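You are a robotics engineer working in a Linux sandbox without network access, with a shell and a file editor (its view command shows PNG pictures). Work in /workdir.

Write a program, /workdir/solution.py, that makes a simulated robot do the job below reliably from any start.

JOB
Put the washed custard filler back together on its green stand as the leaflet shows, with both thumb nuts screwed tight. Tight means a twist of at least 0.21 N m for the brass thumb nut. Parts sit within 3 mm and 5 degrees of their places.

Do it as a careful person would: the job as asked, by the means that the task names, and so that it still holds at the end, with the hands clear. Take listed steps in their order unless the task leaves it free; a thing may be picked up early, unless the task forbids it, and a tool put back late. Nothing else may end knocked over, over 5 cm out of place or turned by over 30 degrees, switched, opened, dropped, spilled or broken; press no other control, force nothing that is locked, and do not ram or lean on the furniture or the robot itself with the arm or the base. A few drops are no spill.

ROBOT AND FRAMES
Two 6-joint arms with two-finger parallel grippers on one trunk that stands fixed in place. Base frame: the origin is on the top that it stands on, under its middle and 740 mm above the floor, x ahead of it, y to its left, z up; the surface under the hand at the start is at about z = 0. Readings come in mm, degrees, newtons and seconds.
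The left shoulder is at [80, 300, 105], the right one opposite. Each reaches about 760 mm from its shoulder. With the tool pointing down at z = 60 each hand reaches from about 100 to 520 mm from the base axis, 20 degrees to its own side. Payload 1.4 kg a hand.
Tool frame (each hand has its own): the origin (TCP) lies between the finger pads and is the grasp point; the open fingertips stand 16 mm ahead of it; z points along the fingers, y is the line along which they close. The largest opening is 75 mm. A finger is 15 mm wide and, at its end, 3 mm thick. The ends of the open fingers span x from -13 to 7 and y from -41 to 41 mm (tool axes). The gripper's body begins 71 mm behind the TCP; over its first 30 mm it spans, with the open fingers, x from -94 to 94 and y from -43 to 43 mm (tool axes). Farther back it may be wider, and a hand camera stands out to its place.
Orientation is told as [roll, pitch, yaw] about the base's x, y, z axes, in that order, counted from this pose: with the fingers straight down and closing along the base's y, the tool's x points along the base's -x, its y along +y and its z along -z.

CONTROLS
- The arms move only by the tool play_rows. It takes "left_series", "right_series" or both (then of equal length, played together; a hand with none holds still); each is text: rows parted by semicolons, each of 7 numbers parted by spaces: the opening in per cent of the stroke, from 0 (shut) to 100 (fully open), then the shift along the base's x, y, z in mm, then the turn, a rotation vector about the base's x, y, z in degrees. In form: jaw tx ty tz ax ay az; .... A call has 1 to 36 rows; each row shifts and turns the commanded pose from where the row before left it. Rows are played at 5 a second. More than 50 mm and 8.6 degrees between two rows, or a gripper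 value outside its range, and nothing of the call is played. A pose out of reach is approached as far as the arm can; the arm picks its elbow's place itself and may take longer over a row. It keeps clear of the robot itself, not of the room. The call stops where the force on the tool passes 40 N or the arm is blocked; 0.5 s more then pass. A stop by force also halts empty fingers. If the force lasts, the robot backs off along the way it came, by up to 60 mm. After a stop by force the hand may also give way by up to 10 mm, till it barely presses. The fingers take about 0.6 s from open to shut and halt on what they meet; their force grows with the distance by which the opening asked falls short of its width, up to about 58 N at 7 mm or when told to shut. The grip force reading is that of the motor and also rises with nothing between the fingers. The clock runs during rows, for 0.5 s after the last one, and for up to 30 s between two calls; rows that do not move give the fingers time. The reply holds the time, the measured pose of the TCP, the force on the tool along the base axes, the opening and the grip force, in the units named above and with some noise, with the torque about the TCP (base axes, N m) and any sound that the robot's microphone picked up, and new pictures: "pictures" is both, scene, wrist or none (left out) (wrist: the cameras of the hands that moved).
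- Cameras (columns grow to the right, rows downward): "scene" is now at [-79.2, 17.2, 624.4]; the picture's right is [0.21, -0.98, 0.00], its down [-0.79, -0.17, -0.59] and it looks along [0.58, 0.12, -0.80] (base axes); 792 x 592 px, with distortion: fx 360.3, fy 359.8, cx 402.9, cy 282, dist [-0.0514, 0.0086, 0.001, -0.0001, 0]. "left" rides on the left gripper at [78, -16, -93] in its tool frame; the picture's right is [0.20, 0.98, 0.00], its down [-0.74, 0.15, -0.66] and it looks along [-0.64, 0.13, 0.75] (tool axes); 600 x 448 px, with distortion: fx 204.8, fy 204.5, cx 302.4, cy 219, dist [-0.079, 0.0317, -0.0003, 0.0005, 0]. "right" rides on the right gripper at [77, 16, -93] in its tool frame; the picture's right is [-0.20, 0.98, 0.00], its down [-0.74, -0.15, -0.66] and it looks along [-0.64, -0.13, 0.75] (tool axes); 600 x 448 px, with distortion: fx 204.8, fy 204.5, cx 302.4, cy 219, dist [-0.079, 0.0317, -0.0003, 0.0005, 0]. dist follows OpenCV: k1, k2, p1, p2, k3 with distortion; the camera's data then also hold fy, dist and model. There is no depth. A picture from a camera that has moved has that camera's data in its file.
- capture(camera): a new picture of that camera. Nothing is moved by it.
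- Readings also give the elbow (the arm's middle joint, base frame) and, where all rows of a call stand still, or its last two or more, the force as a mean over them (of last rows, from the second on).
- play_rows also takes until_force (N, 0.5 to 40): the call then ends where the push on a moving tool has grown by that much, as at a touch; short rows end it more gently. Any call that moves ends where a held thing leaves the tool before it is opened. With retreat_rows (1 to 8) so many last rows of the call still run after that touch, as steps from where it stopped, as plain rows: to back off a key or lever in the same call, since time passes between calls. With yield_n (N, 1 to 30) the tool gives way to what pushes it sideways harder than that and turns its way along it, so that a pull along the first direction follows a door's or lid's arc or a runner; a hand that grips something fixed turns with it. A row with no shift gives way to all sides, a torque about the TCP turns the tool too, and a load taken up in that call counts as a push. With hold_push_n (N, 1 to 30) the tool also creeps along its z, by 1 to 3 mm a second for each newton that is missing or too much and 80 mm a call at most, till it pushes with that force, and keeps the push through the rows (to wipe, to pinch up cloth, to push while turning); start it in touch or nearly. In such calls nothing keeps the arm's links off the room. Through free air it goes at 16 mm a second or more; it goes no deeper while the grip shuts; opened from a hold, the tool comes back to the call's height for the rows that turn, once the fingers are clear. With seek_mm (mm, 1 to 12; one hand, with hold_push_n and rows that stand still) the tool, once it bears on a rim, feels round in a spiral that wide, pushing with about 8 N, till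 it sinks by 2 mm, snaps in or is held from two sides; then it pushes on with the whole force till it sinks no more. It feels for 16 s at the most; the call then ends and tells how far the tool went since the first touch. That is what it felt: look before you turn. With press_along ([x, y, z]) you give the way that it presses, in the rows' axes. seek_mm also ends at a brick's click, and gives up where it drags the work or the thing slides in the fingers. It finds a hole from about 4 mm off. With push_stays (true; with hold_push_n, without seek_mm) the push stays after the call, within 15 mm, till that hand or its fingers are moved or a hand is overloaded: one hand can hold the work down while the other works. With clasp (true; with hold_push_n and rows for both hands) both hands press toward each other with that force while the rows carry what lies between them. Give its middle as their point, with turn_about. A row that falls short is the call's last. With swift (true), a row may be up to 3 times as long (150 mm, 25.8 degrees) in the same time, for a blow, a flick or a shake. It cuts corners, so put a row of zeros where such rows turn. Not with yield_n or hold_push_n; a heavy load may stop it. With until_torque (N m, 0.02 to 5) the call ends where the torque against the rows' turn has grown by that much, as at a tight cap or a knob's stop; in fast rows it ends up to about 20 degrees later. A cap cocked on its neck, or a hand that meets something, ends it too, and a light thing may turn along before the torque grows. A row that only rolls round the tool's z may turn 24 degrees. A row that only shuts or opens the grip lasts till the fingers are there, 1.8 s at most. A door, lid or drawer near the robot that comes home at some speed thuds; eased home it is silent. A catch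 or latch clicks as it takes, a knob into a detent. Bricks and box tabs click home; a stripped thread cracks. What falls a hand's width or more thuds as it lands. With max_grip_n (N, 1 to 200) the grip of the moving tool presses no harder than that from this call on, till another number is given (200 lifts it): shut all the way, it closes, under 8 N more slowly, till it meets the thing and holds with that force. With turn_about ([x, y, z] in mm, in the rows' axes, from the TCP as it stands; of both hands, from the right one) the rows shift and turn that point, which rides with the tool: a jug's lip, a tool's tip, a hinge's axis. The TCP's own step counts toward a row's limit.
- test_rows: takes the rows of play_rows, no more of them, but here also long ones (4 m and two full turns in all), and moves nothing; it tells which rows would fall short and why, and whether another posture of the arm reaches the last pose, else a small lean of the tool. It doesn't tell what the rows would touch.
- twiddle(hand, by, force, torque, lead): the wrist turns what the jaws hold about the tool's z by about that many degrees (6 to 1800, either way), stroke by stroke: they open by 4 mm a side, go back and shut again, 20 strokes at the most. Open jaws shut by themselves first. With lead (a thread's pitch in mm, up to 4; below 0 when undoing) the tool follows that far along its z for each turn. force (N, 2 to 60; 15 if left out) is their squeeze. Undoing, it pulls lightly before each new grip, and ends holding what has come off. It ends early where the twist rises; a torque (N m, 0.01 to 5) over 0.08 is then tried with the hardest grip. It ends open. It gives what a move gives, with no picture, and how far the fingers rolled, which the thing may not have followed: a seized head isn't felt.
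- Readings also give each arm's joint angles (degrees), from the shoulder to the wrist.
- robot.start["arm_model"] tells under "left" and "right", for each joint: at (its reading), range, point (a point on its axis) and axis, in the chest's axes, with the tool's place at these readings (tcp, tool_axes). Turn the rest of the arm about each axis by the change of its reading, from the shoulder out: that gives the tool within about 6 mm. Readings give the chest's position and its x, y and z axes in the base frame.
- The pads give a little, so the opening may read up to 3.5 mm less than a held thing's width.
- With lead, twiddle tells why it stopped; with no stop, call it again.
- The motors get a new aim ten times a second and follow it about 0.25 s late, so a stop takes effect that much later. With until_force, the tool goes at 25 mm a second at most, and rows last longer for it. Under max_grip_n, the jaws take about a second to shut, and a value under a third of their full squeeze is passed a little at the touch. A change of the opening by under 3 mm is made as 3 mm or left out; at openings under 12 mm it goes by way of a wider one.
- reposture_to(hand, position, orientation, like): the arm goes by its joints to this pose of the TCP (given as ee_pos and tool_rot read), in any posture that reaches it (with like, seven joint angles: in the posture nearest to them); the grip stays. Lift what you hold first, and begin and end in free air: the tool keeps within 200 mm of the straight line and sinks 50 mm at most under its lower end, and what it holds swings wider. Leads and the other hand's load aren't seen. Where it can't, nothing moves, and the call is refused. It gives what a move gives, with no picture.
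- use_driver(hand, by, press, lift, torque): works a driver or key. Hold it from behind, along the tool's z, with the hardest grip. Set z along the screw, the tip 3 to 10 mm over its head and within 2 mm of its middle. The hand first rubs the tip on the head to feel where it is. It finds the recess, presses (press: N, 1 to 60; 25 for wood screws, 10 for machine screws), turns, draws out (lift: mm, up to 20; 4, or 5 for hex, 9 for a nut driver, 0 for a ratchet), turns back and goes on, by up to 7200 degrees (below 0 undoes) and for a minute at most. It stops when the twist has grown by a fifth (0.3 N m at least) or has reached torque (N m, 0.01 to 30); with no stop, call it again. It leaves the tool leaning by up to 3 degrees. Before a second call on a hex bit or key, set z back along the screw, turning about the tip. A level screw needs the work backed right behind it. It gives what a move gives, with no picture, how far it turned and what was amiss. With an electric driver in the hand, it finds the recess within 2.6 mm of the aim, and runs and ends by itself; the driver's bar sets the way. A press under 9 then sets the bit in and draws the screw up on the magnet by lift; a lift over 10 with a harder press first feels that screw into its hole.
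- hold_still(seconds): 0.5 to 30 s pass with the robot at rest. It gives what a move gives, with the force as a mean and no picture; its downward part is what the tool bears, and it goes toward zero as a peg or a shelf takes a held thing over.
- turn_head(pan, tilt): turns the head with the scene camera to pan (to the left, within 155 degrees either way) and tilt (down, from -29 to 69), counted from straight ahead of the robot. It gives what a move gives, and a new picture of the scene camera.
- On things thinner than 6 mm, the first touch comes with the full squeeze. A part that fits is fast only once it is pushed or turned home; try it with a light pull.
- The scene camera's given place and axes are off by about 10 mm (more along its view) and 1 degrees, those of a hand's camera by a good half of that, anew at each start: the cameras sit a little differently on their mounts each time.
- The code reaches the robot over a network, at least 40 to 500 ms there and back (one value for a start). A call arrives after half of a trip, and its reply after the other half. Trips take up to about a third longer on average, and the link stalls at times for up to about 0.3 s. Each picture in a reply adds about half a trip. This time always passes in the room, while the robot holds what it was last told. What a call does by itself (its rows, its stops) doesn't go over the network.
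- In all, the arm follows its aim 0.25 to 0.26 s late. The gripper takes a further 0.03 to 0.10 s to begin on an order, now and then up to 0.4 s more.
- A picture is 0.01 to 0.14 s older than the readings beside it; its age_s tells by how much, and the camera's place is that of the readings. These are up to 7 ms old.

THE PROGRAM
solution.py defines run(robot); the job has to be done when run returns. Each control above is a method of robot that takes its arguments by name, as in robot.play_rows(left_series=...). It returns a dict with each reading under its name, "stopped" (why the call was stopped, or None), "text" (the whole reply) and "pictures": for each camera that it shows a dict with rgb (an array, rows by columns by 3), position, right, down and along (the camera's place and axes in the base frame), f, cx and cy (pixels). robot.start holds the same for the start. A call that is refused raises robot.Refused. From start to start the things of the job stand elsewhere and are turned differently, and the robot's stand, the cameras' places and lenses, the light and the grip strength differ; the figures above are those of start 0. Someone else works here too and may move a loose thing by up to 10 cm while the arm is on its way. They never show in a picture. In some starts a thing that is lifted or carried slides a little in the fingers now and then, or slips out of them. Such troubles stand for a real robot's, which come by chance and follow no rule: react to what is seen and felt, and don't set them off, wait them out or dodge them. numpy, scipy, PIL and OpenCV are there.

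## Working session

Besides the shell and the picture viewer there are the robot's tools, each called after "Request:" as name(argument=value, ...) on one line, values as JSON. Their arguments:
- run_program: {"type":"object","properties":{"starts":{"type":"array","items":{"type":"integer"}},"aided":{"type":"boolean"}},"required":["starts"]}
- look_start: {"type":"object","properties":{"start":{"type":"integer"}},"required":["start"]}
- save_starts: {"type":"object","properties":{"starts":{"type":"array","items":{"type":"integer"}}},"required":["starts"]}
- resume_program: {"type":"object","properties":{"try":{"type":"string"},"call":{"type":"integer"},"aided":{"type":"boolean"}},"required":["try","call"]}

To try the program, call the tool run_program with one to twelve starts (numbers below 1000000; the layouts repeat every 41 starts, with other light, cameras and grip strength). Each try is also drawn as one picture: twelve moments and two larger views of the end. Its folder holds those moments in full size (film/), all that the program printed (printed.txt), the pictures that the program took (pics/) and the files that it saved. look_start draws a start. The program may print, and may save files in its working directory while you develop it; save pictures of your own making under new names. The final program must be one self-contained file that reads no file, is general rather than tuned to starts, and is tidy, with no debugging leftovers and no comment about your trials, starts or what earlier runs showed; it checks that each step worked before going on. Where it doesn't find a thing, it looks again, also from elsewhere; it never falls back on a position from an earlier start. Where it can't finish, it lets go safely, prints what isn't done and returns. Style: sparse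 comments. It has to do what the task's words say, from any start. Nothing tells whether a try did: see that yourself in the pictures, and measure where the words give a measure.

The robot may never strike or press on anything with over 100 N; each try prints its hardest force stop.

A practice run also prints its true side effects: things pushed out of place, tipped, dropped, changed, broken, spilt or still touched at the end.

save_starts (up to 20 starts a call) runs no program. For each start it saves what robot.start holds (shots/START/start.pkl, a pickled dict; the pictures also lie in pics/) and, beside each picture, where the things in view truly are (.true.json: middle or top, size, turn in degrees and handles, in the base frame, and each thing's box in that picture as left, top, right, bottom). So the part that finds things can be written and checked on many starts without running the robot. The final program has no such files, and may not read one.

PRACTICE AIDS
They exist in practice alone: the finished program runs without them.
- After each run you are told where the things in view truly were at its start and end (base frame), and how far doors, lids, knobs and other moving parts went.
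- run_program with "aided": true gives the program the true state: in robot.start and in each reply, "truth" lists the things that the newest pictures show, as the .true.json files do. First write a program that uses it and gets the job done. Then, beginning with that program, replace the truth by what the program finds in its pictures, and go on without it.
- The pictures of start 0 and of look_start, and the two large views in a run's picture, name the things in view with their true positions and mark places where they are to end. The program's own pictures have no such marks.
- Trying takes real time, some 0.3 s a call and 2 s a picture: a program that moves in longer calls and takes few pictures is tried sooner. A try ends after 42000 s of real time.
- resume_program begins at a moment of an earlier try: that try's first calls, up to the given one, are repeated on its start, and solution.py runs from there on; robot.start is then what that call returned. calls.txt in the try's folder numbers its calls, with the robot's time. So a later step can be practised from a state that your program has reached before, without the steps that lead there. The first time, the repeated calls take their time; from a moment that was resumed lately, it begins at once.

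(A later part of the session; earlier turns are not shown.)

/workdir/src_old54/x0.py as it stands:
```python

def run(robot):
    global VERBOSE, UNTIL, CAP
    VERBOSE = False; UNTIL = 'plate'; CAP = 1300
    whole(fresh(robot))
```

```bash
cd /workdir && cat src/p1*.py src/p2*.py
```

```text
"""Puts the custard filler together on its stand.

Parts are found by fitting their outlines to the pictures. The stand doubles as the gauge by
which the errors of arms and cameras are learned. Units are mm and degrees throughout.
"""
from collections import namedtuple
from functools import lru_cache
from itertools import chain, permutations, product

import cv2
import numpy as np
from scipy.spatial import ConvexHull
from scipy.spatial.transform import Rotation

RNG = np.random.default_rng(0)
UP = np.array([0., 0., 1.])


# ---------------------------------------------------------------- poses

def pose(p=(0, 0, 0), R=np.eye(3)):
    M = np.eye(4)
    M[:3, :3], M[:3, 3] = R, p
    return M


def inverse(M):
    return pose(-M[:3, :3].T @ M[:3, 3], M[:3, :3].T)


def apply(M, X):
    return np.asarray(X, float) @ M[:3, :3].T + M[:3, 3]


def about(axis, angle):
    c, s = np.cos(np.radians(angle)), np.sin(np.radians(angle))
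    i, j = (axis + 1) % 3, (axis + 2) % 3
    R = np.eye(3)
    R[i, i], R[i, j], R[j, i], R[j, j] = c, -s, s, c
    return R


def turn(vector):
    return Rotation.from_rotvec(vector, degrees=True).as_matrix()


def nudge(M, d):
    """M shifted by d[:3] and turned by d[3:] about its own origin, in the outer axes."""
    return pose(M[:3, 3] + d[:3], turn(d[3:]) @ M[:3, :3])


def offset(A, B):
    """The d for which nudge(B, d) is A."""
    spin = Rotation.from_matrix(A[:3, :3] @ B[:3, :3].T).as_rotvec(degrees=True)
    return np.r_[A[:3, 3] - B[:3, 3], spin]


def shifted(M, d):
    return pose(M[:3, 3] + d, M[:3, :3])


def heading(v):
    return np.degrees(np.arctan2(v[1], v[0]))


def lean(M):
    return np.degrees(np.arccos(np.clip(M[2, 2], -1, 1)))


def length(v):
    return np.linalg.norm(v, axis=-1)


def spread(*sigmas):
    return np.diag(np.square(np.array(sigmas, float)))


# ---------------------------------------------------------------- kinematics

SIDES = {'left': 1, 'right': -1}
FLIP = np.diag([-1., 1., -1.])
TCP = np.array([-44, 0, -166.3])
FOREARM = np.array([245., 0., 60.])
Q_MIN = np.array([-144., -84., 22., -84., 6., -114.7])
Q_MAX = np.array([169., 114., 171., 84.8, 174., 114.7])


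def links(side, q):
    """Poses of upper arm, forearm, wrist and tool."""
    R = about(2, -side * q[0])
    upper = pose([60, 300 * side, 105] + 20 * R[:, 0], R @ about(1, q[1]))
    fore = pose(apply(upper, 264 * UP), R @ about(1, q[1] + q[2] - 90))
    wrist = pose(apply(fore, FOREARM), R @ about(1, q[1] + q[2] + q[3] - 180))
    R = wrist[:3, :3] @ about(0, side * (q[4] - 90)) @ about(2, side * q[5])
    return upper, fore, wrist, pose(apply(wrist, -74 * UP) + R @ TCP, R @ FLIP)


def forward(side, q):
    return links(side, q)[3]


def wrist_point(side, M):
    """Where the last two joint axes meet, from the top of the arm's base."""
    return M[..., :3, 3] - M[..., :3, :3] @ FLIP @ TCP - [60, 300 * side, 105]


def joints(side, M):
    """Joint angles for tool poses (..., 4, 4); NaN beyond the arm's length."""
    R, w = M[..., :3, :3] @ FLIP, wrist_point(side, M)
    swing = np.arctan2(w[..., 1], w[..., 0])
    c, s = np.cos(swing)[..., None], np.sin(swing)[..., None]
    outward, across = c * R[..., 0, :] + s * R[..., 1, :], c * R[..., 1, :] - s * R[..., 0, :]
    pitch = np.arctan2(outward[..., 2], R[..., 2, 2])
    x = np.hypot(w[..., 0], w[..., 1]) - 20 + 74 * np.sin(pitch)
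    z = w[..., 2] + 74 * np.cos(pitch)
    fore = length(FOREARM)
    k = (x * x + z * z - 264 ** 2 - fore ** 2) / (2 * 264 * fore)
    bend = np.arccos(np.where(abs(k) < 1, k, np.nan))
    shoulder = np.arctan2(x, z) - np.arctan2(fore * np.sin(bend), 264 + fore * np.cos(bend))
    elbow = bend + np.arctan2(FOREARM[2], FOREARM[0])
    return np.degrees(np.stack([
        -side * swing, shoulder, elbow, pitch + np.pi - shoulder - elbow,
        np.pi / 2 - side * np.arcsin(np.clip(across[..., 2], -1, 1)),
        side * np.arctan2(across[..., 0], across[..., 1])], -1))


# ---------------------------------------------------------------- shapes

def ring(r, z, y=0):
    a = np.linspace(0, 2 * np.pi, int(np.clip(2 * r, 10, 32)), endpoint=False)
    return np.c_[r * np.cos(a), y + r * np.sin(a), z + 0 * a, -np.sin(a), np.cos(a), 0 * a]


def line(a, b, step=7):
    a, d = np.array(a, float), np.subtract(b, a)
    n = int(np.clip(length(d) / step, 1, 40))
    return np.c_[a + np.outer((np.arange(n) + .5) / n, d), np.tile(d / length(d), (n, 1))]


def border(half_x, half_y, z, corner=3):
    x, y = half_x - corner, half_y - corner
    return [line([s * half_x, -y, z], [s * half_x, y, z]) for s in (-1, 1)] + \
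           [line([-x, s * half_y, z], [x, s * half_y, z], 4) for s in (-1, 1)]


def box(xs, ys, zs):
    return np.array(list(product(xs, ys, zs)), float)


def turned(profile, y=0):
    return [(*a, *b, y) for a, b in zip(profile, profile[1:]) if b[1] > a[1]]


def skin(corners, step):
    """Points spread over the convex hull of the corners."""
    points = []
    for a, b, c in corners[ConvexHull(corners).simplices]:
        n = int(length(np.array([a - b, b - c, c - a])).max() / step * 2) + 1
        i, j = np.triu_indices(n + 1)
        points.append(a + np.outer(i, b - a) / n + np.outer(n - j, c - a) / n)
    points = np.vstack(points)
    first = np.unique(np.round(points / step), axis=0, return_index=True)[1]
    return np.vstack([corners, points[first]])


class Shape:
    """Upright cones (r0, z0, r1, z1, y) and convex hulls, with the edges that a camera sees
    and the marks that it sees only on a face turned to it."""

    def __init__(self, cones=(), hulls=(), edges=(), colour=None, painted=None, marks=(), clear=False, step=8):
        self.cones = np.array(cones, float).reshape(-1, 5)
        self.planes = [np.unique(ConvexHull(h).equations.round(6), axis=0) for h in hulls]
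        self.edges, self.marks = (np.vstack([np.zeros((0, 6)), *curves]) for curves in (edges, marks))
        self.colour, self.painted, self.clear = colour, painted or self, clear
        rims = [np.vstack([ring(r0, z0, y), ring(r1, z1, y)])[:, :3] for r0, z0, r1, z1, y in cones]
        self.pieces, self.step = [*rims, *hulls], step
        self.corners = np.vstack(self.pieces)
        self.low, self.high = self.corners.min(0), self.corners.max(0)
        self.centre, self.radius = (self.low + self.high) / 2, length(self.high - self.low) / 2
        self.probes = RNG.uniform(self.low - 9, self.high + 9, (260, 3))

    @lru_cache(maxsize=None)
    def surface(self):
        return np.vstack([skin(piece, self.step) for piece in self.pieces])

    def gap(self, X):
        gaps = [(X @ p[:, :3].T + p[:, 3]).max(1) for p in self.planes]
        for r0, z0, r1, z1, y in self.cones:
            out = np.hypot(X[:, 0], X[:, 1] - y) - np.interp(X[:, 2], (z0, z1), (r0, r1))
            over = np.maximum(z0 - X[:, 2], X[:, 2] - z1)
            gaps.append(np.where((out > 0) & (over > 0), np.hypot(out, over), np.maximum(out, over)))
        return np.min(gaps, 0)

    def hides(self, X, eye, margin=-.15):
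        D = eye - X + 1e-7
        hit = np.zeros(len(X), bool)
        for p in self.planes:
            rate = D @ p[:, :3].T
            t = (margin - X @ p[:, :3].T - p[:, 3]) / rate
            hit |= np.where(rate < 0, t, 0).max(1).clip(0) < np.where(rate > 0, t, 1).min(1).clip(None, 1)
        if len(self.cones):
            r0, z0, r1, z1, y = self.cones.T[:, :, None]
            ends = (z0 - margin - X[:, 2]) / D[:, 2], (z1 + margin - X[:, 2]) / D[:, 2]
            near, far = np.minimum(*ends).clip(0), np.maximum(*ends).clip(None, 1)
            slope, x, y = (r1 - r0) / (z1 - z0), X[:, 0], X[:, 1] - y
            r, dr = r0 + margin + slope * (X[:, 2] - z0), slope * D[:, 2]
            a, b = D[:, 0] ** 2 + D[:, 1] ** 2 - dr ** 2, x * D[:, 0] + y * D[:, 1] - r * dr
            t = np.array([near, far, np.clip(-b / a.clip(1e-9), near, far)])
            hit |= ((near < far) & (((a * t + 2 * b) * t).min(0) + x * x + y * y < r * r)).any(0)
        return hit

    def outline(self, eye):
        """Points and directions of the edges and silhouettes that can be seen from eye."""
        rays = eye - self.marks[:, :3]
        curves = [self.edges, self.marks[abs(rays[:, 2]) > .35 * length(rays)]]
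        for r0, z0, r1, z1, y in self.cones:
            e = eye - [0, y, 0]
            c = (r0 + (r1 - r0) * (e[2] - z0) / (z1 - z0)) / np.hypot(*e[:2])
            if abs(c) < .9 and z1 - z0 > 3:
                for a in np.arctan2(e[1], e[0]) + np.arccos(c) * np.array([-1, 1]):
                    d = np.array([np.cos(a), np.sin(a), 0])
                    curves.append(line(d * r0 + [0, y, z0], d * r1 + [0, y, z1], 3))
        curves = np.vstack(curves)
        return curves if self.clear else curves[~self.hides(curves[:, :3], eye)]


def lathe(profile, rings=(), **more):
    return Shape(turned(profile), edges=[ring(*p) for p in rings], **more)


def strip(half_x, half_y, height, holes, colour, corner=3):
    edges = [edge for z in (0, height) for edge in border(half_x, half_y, z, corner) + [ring(r, z, y) for r, y in holes]]
    return Shape(hulls=[box((-half_x, half_x), (-half_y, half_y), (0, height))], edges=edges, colour=colour)


STATIONS, STUDS = (-76, 0, 76), (-122, 122)
SHELF, BARREL_TOP, CLAMPED, STUD_TOP = 80, 146, 152, 168
FOOT, BOARD = box((-55, 55), (-140, 140), (0, 8)), box((-27, 27), (-136, 136), (66, SHELF))
STAND = Shape(
    [c for y in STUDS for c in turned([(9, 8), (9, 66), (4, 66), (4, 167), (3, STUD_TOP)], y)],
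    [FOOT, BOARD],
    border(55, 140, 0, 14) + border(55, 140, 8, 14) + border(27, 136, 66) + border(27, 136, SHELF)
    + [ring(11.5, SHELF, y) for y in STATIONS] + [ring(3, STUD_TOP, y) for y in STUDS],
    'green', Shape(hulls=[FOOT]))
STUD_HOLES = [(4.4, y) for y in STUDS]
PISTON_HEAD = [(14, 0), (16, 4), (16, 13), (6, 13), (6, 33.4), (21, 33.4), (21, 42.5)]
SHAPES = {
    'gasket': strip(26, 136, 4, [(11.9, y) for y in STATIONS] + STUD_HOLES, 'blue'),
    'plate': strip(26, 136, 6, [(16.5, y) for y in STATIONS] + STUD_HOLES, 'steel'),
    'bar': strip(14, 100, 18, [(4.8, y) for y in STATIONS], 'walnut', 8),
    'nozzle': lathe([(6, 0), (11.5, 16), (11.5, 36), (16, 36), (16, 48), (14.3, 51)],
                    [(6, 0), (16, 36), (14.3, 51)], colour='white',
                    marks=[ring(14.3, 51), *[ring(5.9, 51)] * 3, *[ring(3.7, 0)] * 4]),
    'valve': lathe([(2, 0), (3.6, 3.3), (3.6, 21.7), (8.8, 21.7), (8.8, 32.6), (7, 34.8)],
                   [(2, 0), (8.8, 21.7), (8.8, 32.6), (7, 34.8)], colour='red'),
    'barrel': lathe([(21.5, 0), (21.5, 62)], [(21.5, 0), (21.5, 62), (17.8, 62)], colour='amber'),
    'nut': lathe([(8.8, 0), (8.8, 5), (14, 5), (14, 17)], [(8.8, 0), (14, 5), (14, 17), (4.2, 17), (4.2, 17)],
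                 colour='brass'),
    'piston': lathe(PISTON_HEAD + [(8, 42.5), (8, 69.5), (4.2, 69.5), (4.2, 84), (2.2, 87)],
                    [(14, 0), (16, 13), (21, 33.4), (21, 42.5), (8, 42.5), (8, 69.5)],
                    colour='black', painted=lathe(PISTON_HEAD)),
    'rack': strip(55.5, 100, 46, [], 'beech'),
}
PLATED_STAND = Shape(STAND.cones, [FOOT, BOARD, box((-26, 26), (-136, 136), (BARREL_TOP, CLAMPED))],
                     [STAND.edges, SHAPES['plate'].edges + np.r_[BARREL_TOP * UP, 0, 0, 0]], 'green', STAND.painted)

# Each row: which finger (0 is the body), then both ends of an edge of the right gripper.
GRIPPER_EDGES = np.array([
    (-1, 8.3, -1.0, 9.7, 8.2, -4.3, -8.7), (-1, 7.7, -5.2, -12.4, 6.7, -23.5, -53.1),
    (-1, -7.7, 0.8, 10.5, -51.1, -2.1, -36.6), (-1, 3.7, -0.1, 15.1, -4.7, -0.1, 14.9),
    (1, 1.5, 0, 14.4, -12.6, 0.1, 4.6), (1, -17.4, 0.2, -1.7, -50.1, 2.5, -36.6),
    (1, 8.3, 2.5, 9.4, 7.9, 6.6, -12.6), (1, 6.9, 8.1, -15.5, 3.6, 27.3, -54.3),
    (1, 6.3, 25.2, -55.8, 6.4, 25.2, -62.3), (-1, 6.6, -22.5, -57, 7.3, -21.7, -70.4),
    (0, -10.2, 4.1, -66.7, -12.2, 27.8, -66.2), (0, -7.2, -41.4, -82.9, -7.2, -41.5, -86.9),
    (0, -8.1, 36, -81.4, -9.8, 36.4, -84.9)])
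# Sections of a finger: z, its x range, its thickness.
FINGER = [(15.5, (-6, 6), 2.5), (9, (-10, 8.3), 3), (-11, (-26, 8.3), 7), (-55, (-68, 8), 27), (-72, (-90, 8), 27)]
PAD = np.array([0., 0., 9.])
MOUNTS = {1: pose([76.5, -16.4, -94.4], turn([-34.36, -27.94, 74.7])),
          -1: pose([77.9, 15.8, -94.0], turn([-29.5, -36.23, 96.82]))}


@lru_cache(maxsize=None)
def fingers(opening):
    sections = [[box(xs, (s * opening / 2, s * (opening / 2 + thick)), [z]) for z, xs, thick in FINGER]
                for s in (-1, 1)]
    return Shape(hulls=[np.vstack(part) for f in sections for part in (f[:3], f[2:])], step=7)


@lru_cache(maxsize=None)
def palm(side):
    barrel = np.vstack([ring(30, -90)[::3, :3], ring(30, -190)[::3, :3]]) - [44, 0, 0]
    return Shape(hulls=[box((-94, 8), (-43, 43), (-90, -66)), barrel], step=10)


@lru_cache(maxsize=None)
def camera(side):
    body = apply(MOUNTS[side], box((-15, 15), (-15, 15), (-28, 2)))
    return Shape(hulls=[body, np.vstack([body[0::2] / 2 + body.mean(0) / 2, box([-16], (-8, 8), (-150, -100))])])


def gripper_edges(side, opening):
    shift = np.outer(GRIPPER_EDGES[:, 0], [0, opening / 2, 0])
    ends = [(GRIPPER_EDGES[:, k:k + 3] + shift) * [1, -side, 1] for k in (1, 4)]
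    return Shape(hulls=[np.vstack(ends)], edges=[line(a, b, 2.5) for a, b in zip(*ends)], clear=True)


LINKS = [Shape(hulls=[box((-34, 34), (-36, 36), (-30, 230)), box((-42, 42), (-48, 48), (190, 305))], step=22),
         Shape(hulls=[box((-35, 75), (-45, 45), (-35, 98)), box((60, 275), (-32, 32), (28, 92))], step=22),
         Shape(hulls=[box((-36, 36), (-36, 36), (-105, 30))], step=16)]
PEDESTAL = Shape([(44, 0, 44, 60, 0), (52, 60, 52, 135, 0)], [box((-38, 38), (-102, 102), (0, 12))])
MAST = Shape([(46, 0, 46, 25, 0)], [np.vstack([box((-25, 25), (-25, 25), [0]), box((-130, -60), (-30, 30), [560])])])
RAILS = Shape(hulls=[box((-125, 100), (y - 10, y + 10), (0, 16)) for y in (-38, 38)], colour='beech', edges=[
    line([-125, y, 16], [100, y, 16]) for y in (-48, -28, 28, 48)] + [
    line([x, y - 9, 16], [x, y + 9, 16], 3) for x in (-125, 100) for y in (-38, 38)])
LEAFLET = Shape(
    hulls=[np.vstack([box((0, 190), (-212, 212), [0]), box((152, 162), (-212, 212), [264])])], clear=True,
    edges=[line([x, -208, z], [x, 208, z]) for x, z in ((0, 0), (152, 264))]
    + [line([0, y, 0], [152, y, 264]) for y in (-212, 212)])
WALL = Shape(hulls=[box((-500, 500), (0, 60), (0, 700))])
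DOT = Shape(hulls=[box((-1, 1), (-1, 1), (-1, 1))])
```

```bash
cd /workdir && cat src/p3*.py; cat src/x0.py src/x1.py; cat ed.py; cat log.sh
```

```text
# ---------------------------------------------------------------- vision

# log red/green, log blue/green and log brightness against the table: middle, then half width.
COLOURS = {
    'green': ((-.47, -.15, -1.15), (.26, .17, .8)), 'blue': ((-.6, .58, -.7), (.35, .33, .8)),
    'red': ((1.15, -.25, -1.5), (.6, .35, 1.)), 'walnut': ((.43, -.42, -1.1), (.15, .2, .6)),
    'beech': ((.26, -.39, -.55), (.11, .15, .55)), 'brass': ((.38, -.85, -1.15), (.28, .4, .85)),
    'amber': ((.2, -.48, -.45), (.15, .38, .55)), 'steel': ((.05, -.11, -.55), (.07, .075, .45)),
    'black': ((0, 0, -2.3), (.25, .25, 1.05)),
}


def blur(image, sigma):
    return cv2.GaussianBlur(image, (0, 0), sigma)


def sample(image, u):
    u = u.astype(np.float32)
    return cv2.remap(image, u[..., 0], u[..., 1], cv2.INTER_LINEAR, borderMode=cv2.BORDER_REPLICATE)


class View:
    """A picture, the camera's pose, and the bodies (shape, pose) that may hide things in it."""

    def __init__(self, picture, M, bodies=()):
        self.pose, self.bodies = M, list(bodies)
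        self.focal = np.array([picture['f'], picture['fy']])
        self.middle = np.array([picture['cx'], picture['cy']])
        self.lens = np.array(picture['dist'], float)
        self.image = blur(np.asarray(picture['rgb'])[..., :3].astype(np.float32), .6)
        self.maps, self.blurred = {}, False

    def project(self, X):
        c = apply(inverse(self.pose), X)
        p = c[..., :2] / c[..., 2:].clip(1e-3)
        x, y = p[..., 0], p[..., 1]
        r = np.minimum(x * x + y * y, 5)
        k1, k2, p1, p2, k3 = self.lens
        g = 1 + r * (k1 + r * (k2 + r * k3))
        bent = x * g + 2 * p1 * x * y + p2 * (r + 2 * x * x), y * g + p1 * (r + 2 * y * y) + 2 * p2 * x * y
        return np.stack(bent, -1) * self.focal + self.middle

    def frames(self, X, border=5):
        u = self.project(X)
        return ((u > border) & (u < np.array(self.image.shape[1::-1]) - 1 - border)).all(-1)

    def shows(self, X):
        ok, eye = self.frames(X), self.pose[:3, 3]
        centres = np.reshape([apply(M, shape.centre) - eye for shape, M in self.bodies], (-1, 3))
        along = ((X - eye) @ centres.T / length(X - eye)[:, None]).clip(0)
        near = length(centres) ** 2 - along ** 2 < np.square([shape.radius + 1 for shape, _ in self.bodies])
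        for (shape, M), passing in zip(self.bodies, near.T):
            passing = passing & ok
            if passing.any():
                local = inverse(M)
                ok[passing] = ~shape.hides(apply(local, X[passing]), apply(local, eye), .6)
        return ok

    def normals(self, X, D):
        u = self.project(X)
        t = self.project(X + .05 * D) - u
        return u, t[:, ::-1] * [1, -1] / (length(t)[:, None] + 1e-9)

    def cached(self, key, make):
        if key not in self.maps:
            self.maps[key] = make()
        return self.maps[key]

    def tones(self):
        L = np.log(self.image + 6)
        some = L[::4, ::4].reshape(-1, 3)
        bright = some[(np.ptp(some, axis=1) < .25) & (some[:, 1] >= np.percentile(some[:, 1], 60))]
        L -= np.median(bright if len(bright) > 50 else some, 0)
        return np.dstack([L[..., 0] - L[..., 1], L[..., 2] - L[..., 1], L[..., 1]])

    def likeness(self, colour):
        tones = self.cached('tones', self.tones)
        if colour == 'pale':
            return np.float32((length(blur(tones, 1)[..., :2]) < .13) & (tones[..., 2] > -1.1))
        if colour == 'white':
            pale, size = self.likeness('pale'), (41, 41) if self.blurred else (151, 151)
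            around = cv2.blur(pale * tones[..., 2], size) / (cv2.blur(pale, size) + 1e-3)
            return np.float32(pale * ((tones[..., 2] - around) / .15).clip(0, 1))
        middle, width = np.float32(COLOURS[colour])
        return 1 / (1 + np.square((tones - middle) / width).sum(2) ** 3)

    def relief(self):
        """Sharp shading within white areas, which the table's soft veins lack."""
        L = blur(self.cached('tones', self.tones)[..., 2], .8)
        steep = (cv2.Sobel(L, -1, 1, 0) ** 2 + cv2.Sobel(L, -1, 0, 1) ** 2) / .2 ** 2
        return blur(np.float32(cv2.erode(self.likeness('pale'), np.ones((5, 5))) * steep / (steep + 1)), 1.5)

    def tint(self, colour, sigma):
        return self.cached((colour, sigma), lambda: blur(self.cached(colour, lambda: self.likeness(colour)), sigma))

    def directions(self):
        """Edge direction as a doubled angle, of length near 1 on a clear edge."""
        L = np.log(self.image + 25)
        gx, gy = cv2.Sobel(L, -1, 1, 0) / 8, cv2.Sobel(L, -1, 0, 1) / 8
        xx, yy, xy = (gx * gx).sum(2), (gy * gy).sum(2), (gx * gy).sum(2)
        return np.dstack([xx - yy, 2 * xy]) / (xx + yy + .02 ** 2)[..., None]

    def grain(self, sigma):
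        return self.cached(sigma, lambda: blur(self.cached('directions', self.directions), sigma))

    def nearest_edges(self, u, n, reach):
        """Signed distance along n to the edge nearest each pixel u, and a weight for it."""
        t = np.arange(-reach - 1, reach + 1.01, .5)
        across = u[:, None] + t[:, None] * n[:, None]
        along = (n[:, ::-1] * [1, -1])[:, None]
        profile = sum(sample(self.image, across + k * along) for k in (-1, 0, 1)) / 3
        slope = length(profile[:, 2:] - profile[:, :-2])
        a, b, c = slope[:, :-2], slope[:, 1:-1], slope[:, 2:]
        at = t[2:-2] + .25 * (a - c) / np.minimum(a - 2 * b + c, -1e-6)
        weight = ((b >= a) & (b > c)) * b * b / (b * b + 60)
        best = np.arange(len(u)), (weight * np.exp(-(t[2:-2] / reach) ** 2)).argmax(1)
        return np.where(weight[best] > 0, at[best], 0), weight[best]


def visible_edges(view, shape, M):
    curves = shape.outline(apply(inverse(M), view.pose[:3, 3]))
    X, D = apply(M, curves[:, :3]), curves[:, 3:] @ M[:3, :3].T
    seen = view.shows(X)
    return X[seen], D[seen], seen.mean() if len(seen) else 0.


def colour_probes(view, shape, M):
    """Points that should show the shape's colour, and points around them that should not."""
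    eye, P = apply(inverse(M), view.pose[:3, 3]), shape.painted.probes
    inside = shape.painted.hides(2 * P - eye, eye)
    usable = view.shows(apply(M, P))
    if shape.painted is not shape:
        usable &= ~shape.hides(P + 25 * (eye - P) / length(eye - P)[:, None], eye)
    return apply(M, P[usable & inside]), apply(M, P[usable & ~inside])


def rate(view, shape, M, nudges=np.zeros((1, 6)), sigma=.5):
    """For each nudge of M: how well the edges match, how well the colour does, and the share in sight."""
    turns = turn(nudges[:, 3:]).transpose(0, 2, 1)

    def pixels(X):
        return view.project((X - M[:3, 3]) @ turns + M[:3, 3] + nudges[:, None, :3])

    X, D, share = visible_edges(view, shape, M)
    edge, colour = np.zeros((2, len(nudges)))
    if len(X) < 6:
        return edge, colour, 0.
    skip = len(X) // 160 + 1 if len(nudges) > 1 else 1
    X, n = X[::skip], view.normals(X[::skip], D[::skip])[1]
    doubled = np.c_[n[:, 0] ** 2 - n[:, 1] ** 2, 2 * n[:, 0] * n[:, 1]]
    edge = (sample(view.grain(sigma), pixels(X)) * doubled).sum(2).mean(1)
    if not len(shape.cones):
        # A flat part seen edge-on would match any pair of lines.
        eye = apply(inverse(M), view.pose[:3, 3]) - shape.centre
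        edge *= min(1, .65 + abs(eye[2]) / length(eye[::2]))
    if shape.colour:
        for points, sign in zip(colour_probes(view, shape, M), (1, -.6)):
            if len(points):
                colour += sign * sample(view.tint(shape.colour, sigma), pixels(points)).mean(1)
    return edge, colour, share


def search(views, shape, M, cov, count=400, rounds=4):
    """The best matching pose near M, by narrowing rounds of random tries."""
    start, loose = M, np.linalg.inv(cov)
    scale = max(view.focal[0] / length(view.pose[:3, 3] - M[:3, 3]) for view in views)
    for _ in range(rounds):
        blurred = scale * (np.sqrt(np.trace(cov[:3, :3])) + np.radians(np.sqrt(cov[5, 5])) * shape.radius / 2) / 5
        sigma = min((.5, 1, 2, 4), key=lambda s: abs(np.log(s / blurred)))
        nudges = RNG.multivariate_normal(np.zeros(6), cov, count)
        nudges[0] = 0
        away = nudges + offset(M, start)
        score = -.002 * (away @ loose * away).sum(1)
        rated = [rate(view, shape, M, nudges, sigma) for view in views]
        total = sum(share for _, _, share in rated) + 1e-6
        score += sum((edge + .6 * colour) * share for edge, colour, share in rated) / total
        best = nudges[np.argsort(-score)[:max(6, count // 40)]]
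        M, cov = nudge(M, (best[0] + best.mean(0)) / 2), np.cov(best.T) + cov / 12
    return M


def fit(views, shape, M, prior, cov, reaches=(4, 3, 2, 2)):
    """Refines M on the edges, given a prior pose; also returns what the pictures alone tell of it."""
    loose, known = np.linalg.inv(cov), np.zeros((6, 6))
    for reach in reaches:
        rows = [np.zeros((0, 8))]
        for view in views:
            X, D, _ = visible_edges(view, shape, M)
            if len(X):
                u, n = view.normals(X, D)
                slope = np.stack([((view.project(X + .01 * e) - u) * n).sum(1) for e in np.eye(3)], 1) / .01
                rows.append(np.c_[slope, np.radians(np.cross(X - M[:3, 3], slope)),
                                  np.transpose(view.nearest_edges(u, n, reach))])
        rows = np.vstack(rows)
        J, miss, weight = rows[:, :6], rows[:, 6], rows[:, 7]
        d = np.zeros(6)
        for width in reach * np.array([1, .5, .3, .25, .25]):
            w = weight / (1 + ((miss - J @ d) / width) ** 2) / .8 ** 2
            known = J.T @ (J * w[:, None])
            d = np.linalg.solve(known + loose, J.T @ (w * miss) + loose @ offset(prior, M))
        M = nudge(M, d)
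    return M, known


def quality(views, shape, M):
    """Edge match, colour match, and the greatest share in sight."""
    rated = np.array([[*np.ravel(r[:2]), r[2]] for r in (rate(view, shape, M) for view in views)])
    weight = rated[:, 2] ** 2 + 1e-9
    return (*(weight @ rated[:, :2] / weight.sum()), rated[:, 2].max())


def merit(view, shape, M, sigma=.5):
    edge, colour, share = rate(view, shape, M, sigma=sigma)
    return (edge[0] + .6 * colour[0]) * min(1, share / .3)


def extent(view, shape, M):
    """How many spots of the picture the edges pass through."""
    return len(np.unique(np.round(view.project(visible_edges(view, shape, M)[0]) / 3), axis=0))


def slid(view, shape, M):
    """The best place for a strip along its own line, which its long edges leave open."""
    places = [M @ pose([0, y, 0]) for y in range(-84, 85, 6)]
    return max(places, key=lambda place: merit(view, shape, place, 1))


def locate(views, shape, M, cov, **effort):
    return fit(views, shape, search(views, shape, M, cov, **effort), M, cov)[0]


def patches(view, colour, height, size, count):
    """Places (x, y, yaw) where an oblong of this colour and size may lie at this height."""
    long = size[1] > 60
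    cell = 4 if long else 3
    x, y = np.mgrid[-60:760:cell, -700:860:cell].astype(float)
    grid = np.dstack([x, y, 0 * x + height])
    u, distance = view.project(grid), length(grid - view.pose[:3, 3])
    seen = view.frames(grid) & (distance < (3.6 if long or view.blurred else 2.1) * view.focal[0])
    top = np.float32(sample(view.tint('pale' if colour == 'white' else colour, 1), u) * seen)
    yaws, heat = np.arange(0, 180, 6) if long else np.zeros(1), []
    if colour == 'white':
        bright = blur(sample(view.cached('tones', view.tones)[..., 2], u).clip(-1, .3), 3)
        heat = [10 * blur(sample(view.relief(), u), 3) * blur(top, 3) ** 3 * np.exp(2 * bright)
                * np.sqrt(view.focal[0] / distance)]
    else:
        n = int(np.hypot(*size) / 2 / cell) + 5
        square = np.dstack([*np.mgrid[-n:n + 1, -n:n + 1] * cell, np.zeros((2 * n + 1,) * 2)])
        for yaw in yaws:
            out = (abs(square @ about(2, yaw))[..., :2] - np.divide(size, 2)).max(2)
            core, rim = out <= 0, (out > 3) & (out < 15)
            heat.append(cv2.filter2D(top, -1, np.float32(core / core.sum() - .8 * rim / rim.sum())))
    best, heat = np.argmax(heat, 0), np.float32(np.max(heat, 0))
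    peaks = (heat >= cv2.dilate(heat, np.ones((11, 11)))) & (heat > .1)
    if not long:
        peaks[peaks] = view.shows(grid[peaks])
    order = np.argsort(-heat[peaks])[:count]
    return np.c_[x[peaks], y[peaks], yaws[best[peaks]]][order]

def run(robot):
    global VERBOSE, UNTIL, CAP
    VERBOSE = False; UNTIL = None; CAP = 4000
    whole(fresh(robot))

def run(robot):
    job = fresh(robot)
    for arm in job.arms:
        job.move(arm, arm.swing([arm.angles(), arm.angles() - [0, 30, 0, 0, 0, 0], PARK]))
    out = pickle.load(open('/workdir/guard_in.pkl', 'rb'))
    for t in out:
        arm = job.arms[t['side'] < 0]; way = [arm.aim, *t['way']]
        rows = [np.r_[t['op'] / .75, offset(forward(arm.side, b), forward(arm.side, a))] for a, b in zip(way, way[1:])]
        try: t['text'] = robot.test_rows(**{arm.name + '_series': ';'.join(' '.join(f'{v:.4f}' for v in row) for row in rows)})['text']
        except robot.Refused as e: t['text'] = 'refused ' + str(e)
    pickle.dump(out, open('guard.pkl', 'wb'))
def sub(f,*pairs):
    f='/workdir/src/'+f;s=open(f).read()
    for a,b in zip(pairs[::2],pairs[1::2]):
        if s.count(a)!=1: print('!! %d matches in %s: %s'%(s.count(a),f,a[:70]))
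        else: s=s.replace(a,b)
    open(f,'w').write(s)
def add(f,t): open('/workdir/src/'+f,'a').write(t)
def func(f,text):
    """replace (or append) the def/class whose header starts text"""
    import re
    f='/workdir/src/'+f;s=open(f).read();text=text.strip('\n')+'\n';head=text.split('\n')[0];ind=len(head)-len(head.lstrip());key=re.match(r'\s*(def \w+\(|class \w+)',head).group(0)
    L=s.split('\n');I=[i for i,l in enumerate(L) if l.startswith(key)]
    if len(I)>1: print('!! ambiguous',key);return
    if not I: s=s.rstrip('\n')+'\n'+('\n' if ind else '\n\n')+text
    else:
        i=I[0];j=i+1
        while j<len(L) and (not L[j].strip() or len(L[j])-len(L[j].lstrip())>ind): j+=1
        while not L[j-1].strip(): j-=1
        s='\n'.join(L[:i]+text.rstrip('\n').split('\n')+L[j:])
    open(f,'w').write(s)
#!/bin/bash
# log.sh RUNPREFIX [grep pattern]
for d in /workdir/runs/$1*; do echo "== $(basename $d)"; cat $d/log.txt | sed 's/  */ /g; s/\[ /[/g; s/ \]/]/g; s/array//g; s/np.float64//g; s/np\.//g; s/\.0,/,/g' | tr -d "'" | grep -E "${2:-.}" | cut -c1-${3:-200}; done
```

```bash
cd /workdir && cat src/dev.py; cat off.py; cat pt.py; ls runs | tail -30; df -h /workdir | tail -1
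```

```text
# ---- dev hooks
import pickle, time, os, sys
np.set_printoptions(precision=2, suppress=True, linewidth=190)
REC = []
def draw(view, items, scale=1.5):
    im = cv2.resize(np.uint8(view.image[..., ::-1].clip(0, 255)), None, fx=scale, fy=scale, interpolation=cv2.INTER_CUBIC)
    for shape, M, col in items:
        for u in (view.project(visible_edges(view, shape, M)[0]) + .5) * scale - .5:
            if 0 <= u[0] < im.shape[1] - 1 and 0 <= u[1] < im.shape[0] - 1: im[int(round(u[1])), int(round(u[0]))] = col
    return im
class Spy:
    def __init__(s, robot, calls=0): s.truth = []; s.r, s.start, s.Refused, s.calls, s.t, s.pics = robot, robot.start, robot.Refused, calls, 0, 0
    def note(s, T):
        s.truth = T
        with open('truth.pkl', 'ab') as f: pickle.dump((s.calls, s.pics, T), f)
    def __getattr__(s, name):
        if name.startswith('_'): raise AttributeError(name)
        def call(**kw):
            if time.time() - T0 > CAP or s.t > SIMCAP: raise RuntimeError('cap')
            r = getattr(s.r, name)(**kw); s.calls += 1; s.t = r.get('time_s', s.t); s.pics += bool(r.get('pictures'))
            if r.get('truth'): s.note(r['truth'])
            if r.get('stopped') and 'torque' not in r['stopped'] or any('reach' in k or 'sound' in k or 'heard' in k for k in r): say('!!', name, r.get('stopped'), {k: str(v)[:100] for k, v in r.items() if 'reach' in k or 'sound' in k or 'heard' in k})
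            return r
        return call
SPY = None; T0 = time.time(); CAP = 1500; SIMCAP = 1e9
import builtins, re, traceback
def say(*a):
    with open('log.txt', 'a') as f: builtins.print('[%d %.0fs p%d]' % (SPY.calls, SPY.t, SPY.pics), *a, file=f)
    if ECHO: builtins.print(*a)
ECHO = False
def print(*a):
    say('>>', *a); REC.append('%d %s' % (SPY.calls, ' '.join(map(str, a))[:70]))
def shape_key(shape):
    for k in ('STAND', 'PEDESTAL', 'RAILS', 'LEAFLET', 'LINKS[0]', 'LINKS[1]', 'LINKS[2]', 'palm(1)', 'palm(-1)', 'camera(1)', 'camera(-1)', *('SHAPES["%s"]' % k for k in SHAPES)):
        if eval(k) is shape: return k
    return 'fingers(%d)' % round(2 * (shape.high[1] - 27))
def keep(tag, view, **more):
    d = dict(tag=tag, image=np.uint8(view.image.clip(0, 255).round()), raw=view.raw, pose=view.pose, focal=view.focal, middle=view.middle, lens=view.lens, call=SPY.calls, truth=SPY.truth, bodies=[(shape_key(s), M) for s, M in view.bodies], **more)
    d.pop('image'); os.makedirs('v', exist_ok=True); pickle.dump(d, open('v/%03d_%s.pkl' % (view.n, tag), 'wb'))
def snap(tag, view, items):
    os.makedirs('o', exist_ok=True); cv2.imwrite('o/%03d_%s.jpg' % (view.n, tag), draw(view, items), [1, 93])
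_vi = View.__init__
def vi(s, picture, *a): _vi(s, picture, *a); s.raw = np.asarray(picture['rgb']); s.n = SPY.pics if SPY else 0
View.__init__ = vi
_g = World.gauge
def g(s, view):
    before = inverse(view.eye(s.calibration.x)) @ s.calibration.stand(); ok = _g(s, view); M = s.calibration.stand()
    Q = np.array(quality([view], s.reference, M)); jump = offset(view.pose @ before, M)
    if Q[2] < .18 and not ok: return ok
    if VERBOSE or not ok or length(jump[:3]) > 2.5 and getattr(s, 'ready', 0) and not view.blurred: say('gauge', ok, Q, 'jump', jump, 'stand', M[:2, 3], round(heading(M[:3, 0]), 2))
    snap('stand', view, [(s.reference, M, (0, 255, 255))]); view.maps.clear(); return ok
World.gauge = g
_r = World.refine
def r(s, view, part, sigma):
    before = part.pose; ok = _r(s, view, part, sigma)
    if sigma != 6 and (VERBOSE or not ok): say('refine', part.kind, ok, np.array(quality([view], part.shape, part.pose)), 'at', part.pose[:3, 3], 'lean %.1f' % lean(part.pose), 'jump', offset(part.pose, before))
    if sigma != 6: snap(part.kind, view, [(part.shape, part.pose, (0, 255, 255))]); keep(part.kind, view, M=part.pose)
    return ok
World.refine = r
_s = Arm.settle
def st(s, M, *a, **k):
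    n = SPY.calls; ok = _s(s, M, *a, **k)
    if VERBOSE: say('settle', SPY.calls - n, offset(s.tool(), M))
    return ok
Arm.settle = st
_w = World.weigh
def wg(s, view, arm):
    g0 = arm.grip; ok = _w(s, view, arm); M = view.pose @ inverse(s.calibration.mount(arm.side)) @ arm.grip; F = inverse(s.calibration.stand()) @ M
    if VERBOSE or not ok: say('weigh', arm.held.kind, ok, np.array(quality([view], arm.held.shape, M)), 'jump', offset(arm.grip, g0), 'foot', F[:3, 3], 'up', np.degrees(F[:2, 2]))
    snap('held', view, [(arm.held.shape, M, (0, 255, 255))]); keep('held_' + arm.held.kind, view, M=M, tool=M @ inverse(arm.grip), opening=arm.opening, side=arm.side); return ok
World.weigh = wg
_se = World.seated
def se(s, view, part, seat, proud):
    r = _se(s, view, part, seat, proud); M = s.calibration.stand() @ (seat if r is None else r)
    say('   q', part.kind, r is not None, np.array(quality([view], part.shape, M)))
    snap('seat', view, [(part.shape, M, (0, 255, 255))]); keep('seat_' + part.kind, view, M=M, S=s.calibration.stand(), seat=seat); return r
World.seated = se
_p = Arm.play
def pl(s, aims=(), still=0, **k):
    ok = _p(s, aims, still, **k)
    with open('plays.pkl', 'ab') as f: pickle.dump(dict(call=SPY.calls, side=s.side, aim=s.aim, q=s.q, force=s.force, moment=s.moment, foot=inverse(s.calibration.stand()) @ s.tool() @ (s.grip if s.held else pose(PAD)), held=s.held and s.held.kind, ok=ok, still=still), f)
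    if VERBOSE and (s.held or 'max_grip_n' in k):
        F = inverse(s.calibration.stand()) @ s.tool() @ s.grip if s.held else s.tool()
        say('   play', s.name[0], 'foot' if s.held else 'tool', F[:3, 3], np.degrees(F[:2, 2]).round(1), 'yaw %.1f' % heading(F[:3, 0]), 'pull', s.pull().round(1), 'F', s.force, 'op', s.opening, s.reply[s.name + '_grasp_force'])
    return ok
Arm.play = pl
_pm = plan_move
def plan_move(world, part, places, rise, arms=None):
    t = time.process_time(); r = _pm(world, part, places, rise, arms)
    if VERBOSE and arms: say('plan', part.kind, part.pose[:2, 3].round(), 'cost %.0f' % r[0], '' if r[1] is None else (r[1].name, r[1].solve(r[2]).round(), holdinfo(part, r[2])), '%.1fs' % (time.process_time() - t))
    return r
def holdinfo(part, T):
    H = inverse(part.pose) @ T; t = np.degrees(np.arctan2(-H[2, 0], -H[2, 2]))
    return '%.0f' % t + ('/%.0f' % apply(H, PAD)[1] if part.kind in STRIPS else '') + 'f' * bool(abs(H[2, 1]) > .7)
VERBOSE = True
def inventory(w): say('parts', [(p.kind, *p.pose[:3, 3].round().astype(int).tolist(), round(float(p.match), 1)) for p in w.parts], 'missing', w.missing(), list(w.fixtures))
def checkpoint(job, tag):
    w = job.world
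    d = dict(clamped=job.clamped, calls=SPY.calls, pics=SPY.pics, cal=job.calibration.__dict__, has=w.has_stand, bound=w.bound, start=job.robot.start,
             parts=[{k: (v.name if k == 'arm' and v else v) for k, v in p.__dict__.items() if k != 'shape'} for p in w.parts], fixtures={k: v[1] for k, v in w.fixtures.items()},
             arms=[{k: v for k, v in a.__dict__.items() if k not in ('robot', 'calibration', 'held', 'reply')} for a in job.arms])
    pickle.dump(d, open('ck_%s.pkl' % tag, 'wb')); say('checkpoint', tag)
def restore(robot, path):
    global SPY
    d = pickle.load(open(path, 'rb')); SPY = Spy(robot, d['calls']); SPY.pics = d['pics']; SPY.start = d['start']; job = Job(SPY); w = job.world
    job.calibration.__dict__.update(d['cal']); w.has_stand, w.bound = d['has'], d['bound']; w.fixtures = {k: (dict(rails=RAILS, leaflet=LEAFLET)[k], M) for k, M in d['fixtures'].items()}
    for a, e in zip(job.arms, d['arms']): a.sent = forward(a.side, e['aim']); a.__dict__.update(e); a.reply = {}
    for e in d['parts']:
        p = Part(e['kind'], e['pose']); p.__dict__.update(e); w.parts.append(p)
        if p.arm: p.arm = [a for a in job.arms if a.name == p.arm][0]; p.arm.held = p
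    job.clamped = d.get('clamped', False); w.ready = 1
    return job
def fresh(robot):
    global SPY
    SPY = Spy(robot); return Job(SPY)
def truths(job, name='', zmin=-99):
    T = {(t['name'].split()[-1], *[round(v, 1) for v in t['centre']], round(t['tilt'])) for a in job.arms for t in a.reply.get('truth', []) if name in t['name'] and t['centre'][2] > zmin}
    return sorted(T)
def logged(cls, name, show=lambda a, r: r):
    f = getattr(cls, name)
    def w(*a, **k):
        r = f(*a, **k); say(name, show(a, r)); return r
    setattr(cls, name, w)
logged(Job, 'on_seat', lambda a, r: (a[2].kind, float(a[3][1, 3]), r if r is None else round(float(r), 1)))
logged(Job, 'push'); logged(Screwer, 'run_down', lambda a, r: (r, a[0].arm.name, a[0].sweep, a[0].tilt, a[0].nut.seat[2, 3].round(2))); logged(Screwer, 'tighten', lambda a, r: round(r))
logged(Job, 'pick', lambda a, r: (a[1].kind, r.name, a[1].origin[:3, 3].round().tolist(), holdinfo(Part(a[1].kind, r.grip), pose())))
logged(Job, 'put_down')
logged(Job, 'enter', lambda a, r: (a[1].held.kind, r is not None and offset(r, a[2])[[0, 1, 5]].round(1))); logged(Job, 'lower', lambda a, r: a[0].foot(a[1])[:3, 3].round(1))
_fo = Arm.follow
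def fo(s, path, *a, **k):
    u = s.unsure; ok = _fo(s, path, *a, **k)
    with open('follow.pkl', 'ab') as f: pickle.dump(dict(call=SPY.calls, side=s.side, miss=offset(s.tool(), s.reach(path[-1])), dq=s.angles() - path[-1], q=s.q, pull=s.pull(), n=len(path), held=s.held and s.held.kind, ok=ok, unsure=u, room=s.room(path[-1])), f)
    return ok
Arm.follow = fo
_ad = World.adopt
def ad(s, part):
    if getattr(s, 'ready', 0): say('adopt', part.kind, part.middle().round(), 'lean %.0f match %.2f' % (lean(part.pose), part.match))
    _ad(s, part)
World.adopt = ad
_sc = World.scan
def sc(s, view):
    m = s.missing(); t = time.process_time(); _sc(s, view)
    if m:
        say('scan', 'head' if view.blurred else 'hand', m, '->', s.missing(), '%.1fs' % (time.process_time() - t))
        snap('scan', s.prepare(view, s.parts), [(p.shape, p.pose, (0, 0, 255) if p.doubted else (0, 255, 255)) for p in s.parts]); keep('scan', view, blurred=view.blurred)
    view.maps.clear()
World.scan = sc
_su = Worker.survey
def su(s):
    if not getattr(s.world, 'ready', 0): _su(s); inventory(s.world); checkpoint(s, 'ready'); s.world.ready = 1
Worker.survey = su
_fi = Job.fill
def fi(s, kind):
    if s.free(kind) or kind == 'nut' and not s.clamped: _fi(s, kind); checkpoint(s, kind)
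    if kind == UNTIL: raise Trouble('until')
Job.fill = fi
UNTIL = None
_run, _Job = run, Job
def whole(job):
    global Job
    Job = lambda robot: job
    try: _run(SPY)
    except Exception: say(traceback.format_exc()); REC.append(traceback.format_exc()[-120:])
    builtins.print(' | '.join(REC)[-500:], 'cpu %.0f wall %.0f rss %d' % (time.process_time(), time.time() - T0, __import__('resource').getrusage(0).ru_maxrss / 1000))
logged(Arm, 'allowed')
"""offline: job = at('033_start0','barrel')"""
import os,sys,subprocess
os.chdir('/workdir')
import glob
src=''.join(open(p).read() for p in sorted(glob.glob('/workdir/src/p*.py')))+open('/workdir/src/dev.py').read()
exec(compile(src,'offsrc','exec'))
print=builtins.print
from mont import mont
class Dummy:
    Refused=Exception; start=None
def at(run,tag):
    os.makedirs('/tmp/off',exist_ok=True); os.chdir('/tmp/off')
    return restore(Dummy(),'/workdir/runs/%s/ck_%s.pkl'%(run,tag))
def lv(f):
    d=pickle.load(open(f,'rb'))
    v=View(dict(f=d['focal'][0],fy=d['focal'][1],cx=d['middle'][0],cy=d['middle'][1],dist=d['lens'],rgb=d['raw']),d['pose'],[(eval(k),M) for k,M in d.get('bodies',[])]);v.d=d;v.blurred=d.get('blurred',False);return v
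import pickle,sys,glob
def loads(f):
    with open(f,'rb') as h:
        while 1:
            try: yield pickle.load(h)
            except EOFError: return
for d in sorted(glob.glob('/workdir/runs/'+sys.argv[1]+'*')):
    seen={}
    for c,p,T in loads(d+'/truth.pkl'):
        for t in T:
            if sys.argv[2] in t['name'] and float(sys.argv[3])<t['centre'][2]<float(sys.argv[4]):
                seen.setdefault((*[round(v) for v in t['centre']],t['tilt']),c)
    print(d[-9:],' '.join('%d:%s'%(c,str(k).replace(' ','')) for k,c in seen.items()))
050_start17
050_start3
050_start4
050_start5
050_start6
050_start7
051_start0
052_start0
053_start0
054_start1
054_start13
054_start17
054_start19
054_start2
054_start22
054_start36
054_start5
054_start6
054_start8
055_start1
055_start10
055_start11
055_start13
055_start14
055_start2
055_start23
055_start24
055_start27
055_start36
055_start9
/dev/vda        252G  9.6G   72G  12% /
```

```bash
cd /workdir && ./log.sh 055_start10 . 150 | grep -A32 "checkpoint plate" | cut -c1-170; ./log.sh 055_start36 . 230 | grep -A24 "checkpoint plate"
```

```text
[217 635s p77] checkpoint plate
[225 659s p79] pick (nut, left, [156, 449, -1.0], 17)
[229 672s p80] enter (nut, ([0.2, 0.2, -0.]))
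[229 672s p80] lower [0.4 122.4 160.3]
[232 677s p81] q nut True [0.89 0.67 1.]
[232 677s p81] on_seat (nut, 122, -0.4)
[233 681s p81] >> no room over the place
[233 681s p81] >> no room over the place
[235 689s p82] allowed False
[236 689s p82] allowed False
[237 689s p82] allowed False
[238 689s p82] allowed False
[239 689s p82] allowed False
[240 689s p82] allowed False
[241 689s p82] allowed False
[241 689s p82] >> the nut cannot be taken as planned
[243 699s p82] >> no room over the place
[243 699s p82] >> no room over the place
[245 706s p83] allowed False
[246 706s p83] allowed False
[246 706s p83] >> the nut cannot be taken as planned
[250 721s p84] gauge True [0.75 0.83 0.18] jump [-0.24 -2.46 0.83 -0.5 0. -0.01] stand [356.24 233.6] -1.13
[251 721s p84] allowed False
[251 721s p84] >> the nut cannot be taken as planned
[256 738s p85] allowed False
[256 738s p85] >> the nut cannot be taken as planned
[260 754s p86] >> the nut cannot be taken as planned
[263 768s p87] >> the nut cannot be taken as planned
[267 784s p88] >> the nut cannot be taken as planned
[271 798s p89] allowed False
[271 798s p89] >> the nut cannot be taken as planned
[275 814s p90] >> the nut cannot be taken as planned
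[275 814s p90] >> Giving up: too many tries have failed
[281 865s p102] checkpoint plate
[288 886s p104] pick (nut, left, [162, 72, -2.0], 17)
[294 906s p106] enter (nut, ([0.7, -0.5, 0.]))
[294 906s p106] lower [1. 121.2 160.3]
[297 911s p107] q nut True [0.85 0.66 1.]
[297 911s p107] on_seat (nut, 122, -0.0)
[300 922s p108] allowed False
[301 922s p108] allowed False
[302 922s p108] allowed False
[303 922s p108] allowed False
[304 922s p108] allowed False
[305 922s p108] allowed False
[306 922s p108] allowed False
[307 922s p108] allowed False
[308 922s p108] allowed False
[309 922s p108] !! test_rows None {every row is in reach: }
[309 922s p108] allowed True
[312 933s p110] !! play_rows None {right hand out of reach, approached as far as the arm can: "row 1 (row 1: the arm would meet the robots body; short by 24.0 mm and 3.0 degrees)"}
[312 933s p110] >> the right hand has met something
[314 935s p110] !! play_rows None {right hand out of reach, approached as far as the arm can: "row 1 (row 1: the arm would meet the robots body; short by 27.0 mm and 2.0 degrees)"}
[315 937s p110] !! play_rows None {right hand out of reach, approached as far as the arm can: "row 1 (row 1: the arm would meet the robots body; short by 31.0 mm and 4.0 degrees)"}
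[315 937s p110] >> the right arm was stopped: it fell short
[317 939s p110] !! play_rows None {right hand out of reach, approached as far as the arm can: "row 1 (row 1: the arm would meet the robots body; short by 27.0 mm and 2.0 degrees)"}
[318 940s p110] !! play_rows None {right hand out of reach, approached as far as the arm can: "row 1 (row 1: the arm would meet the robots body; short by 31.0 mm and 4.0 degrees)"}
[318 940s p110] >> the right arm was stopped: it fell short
```

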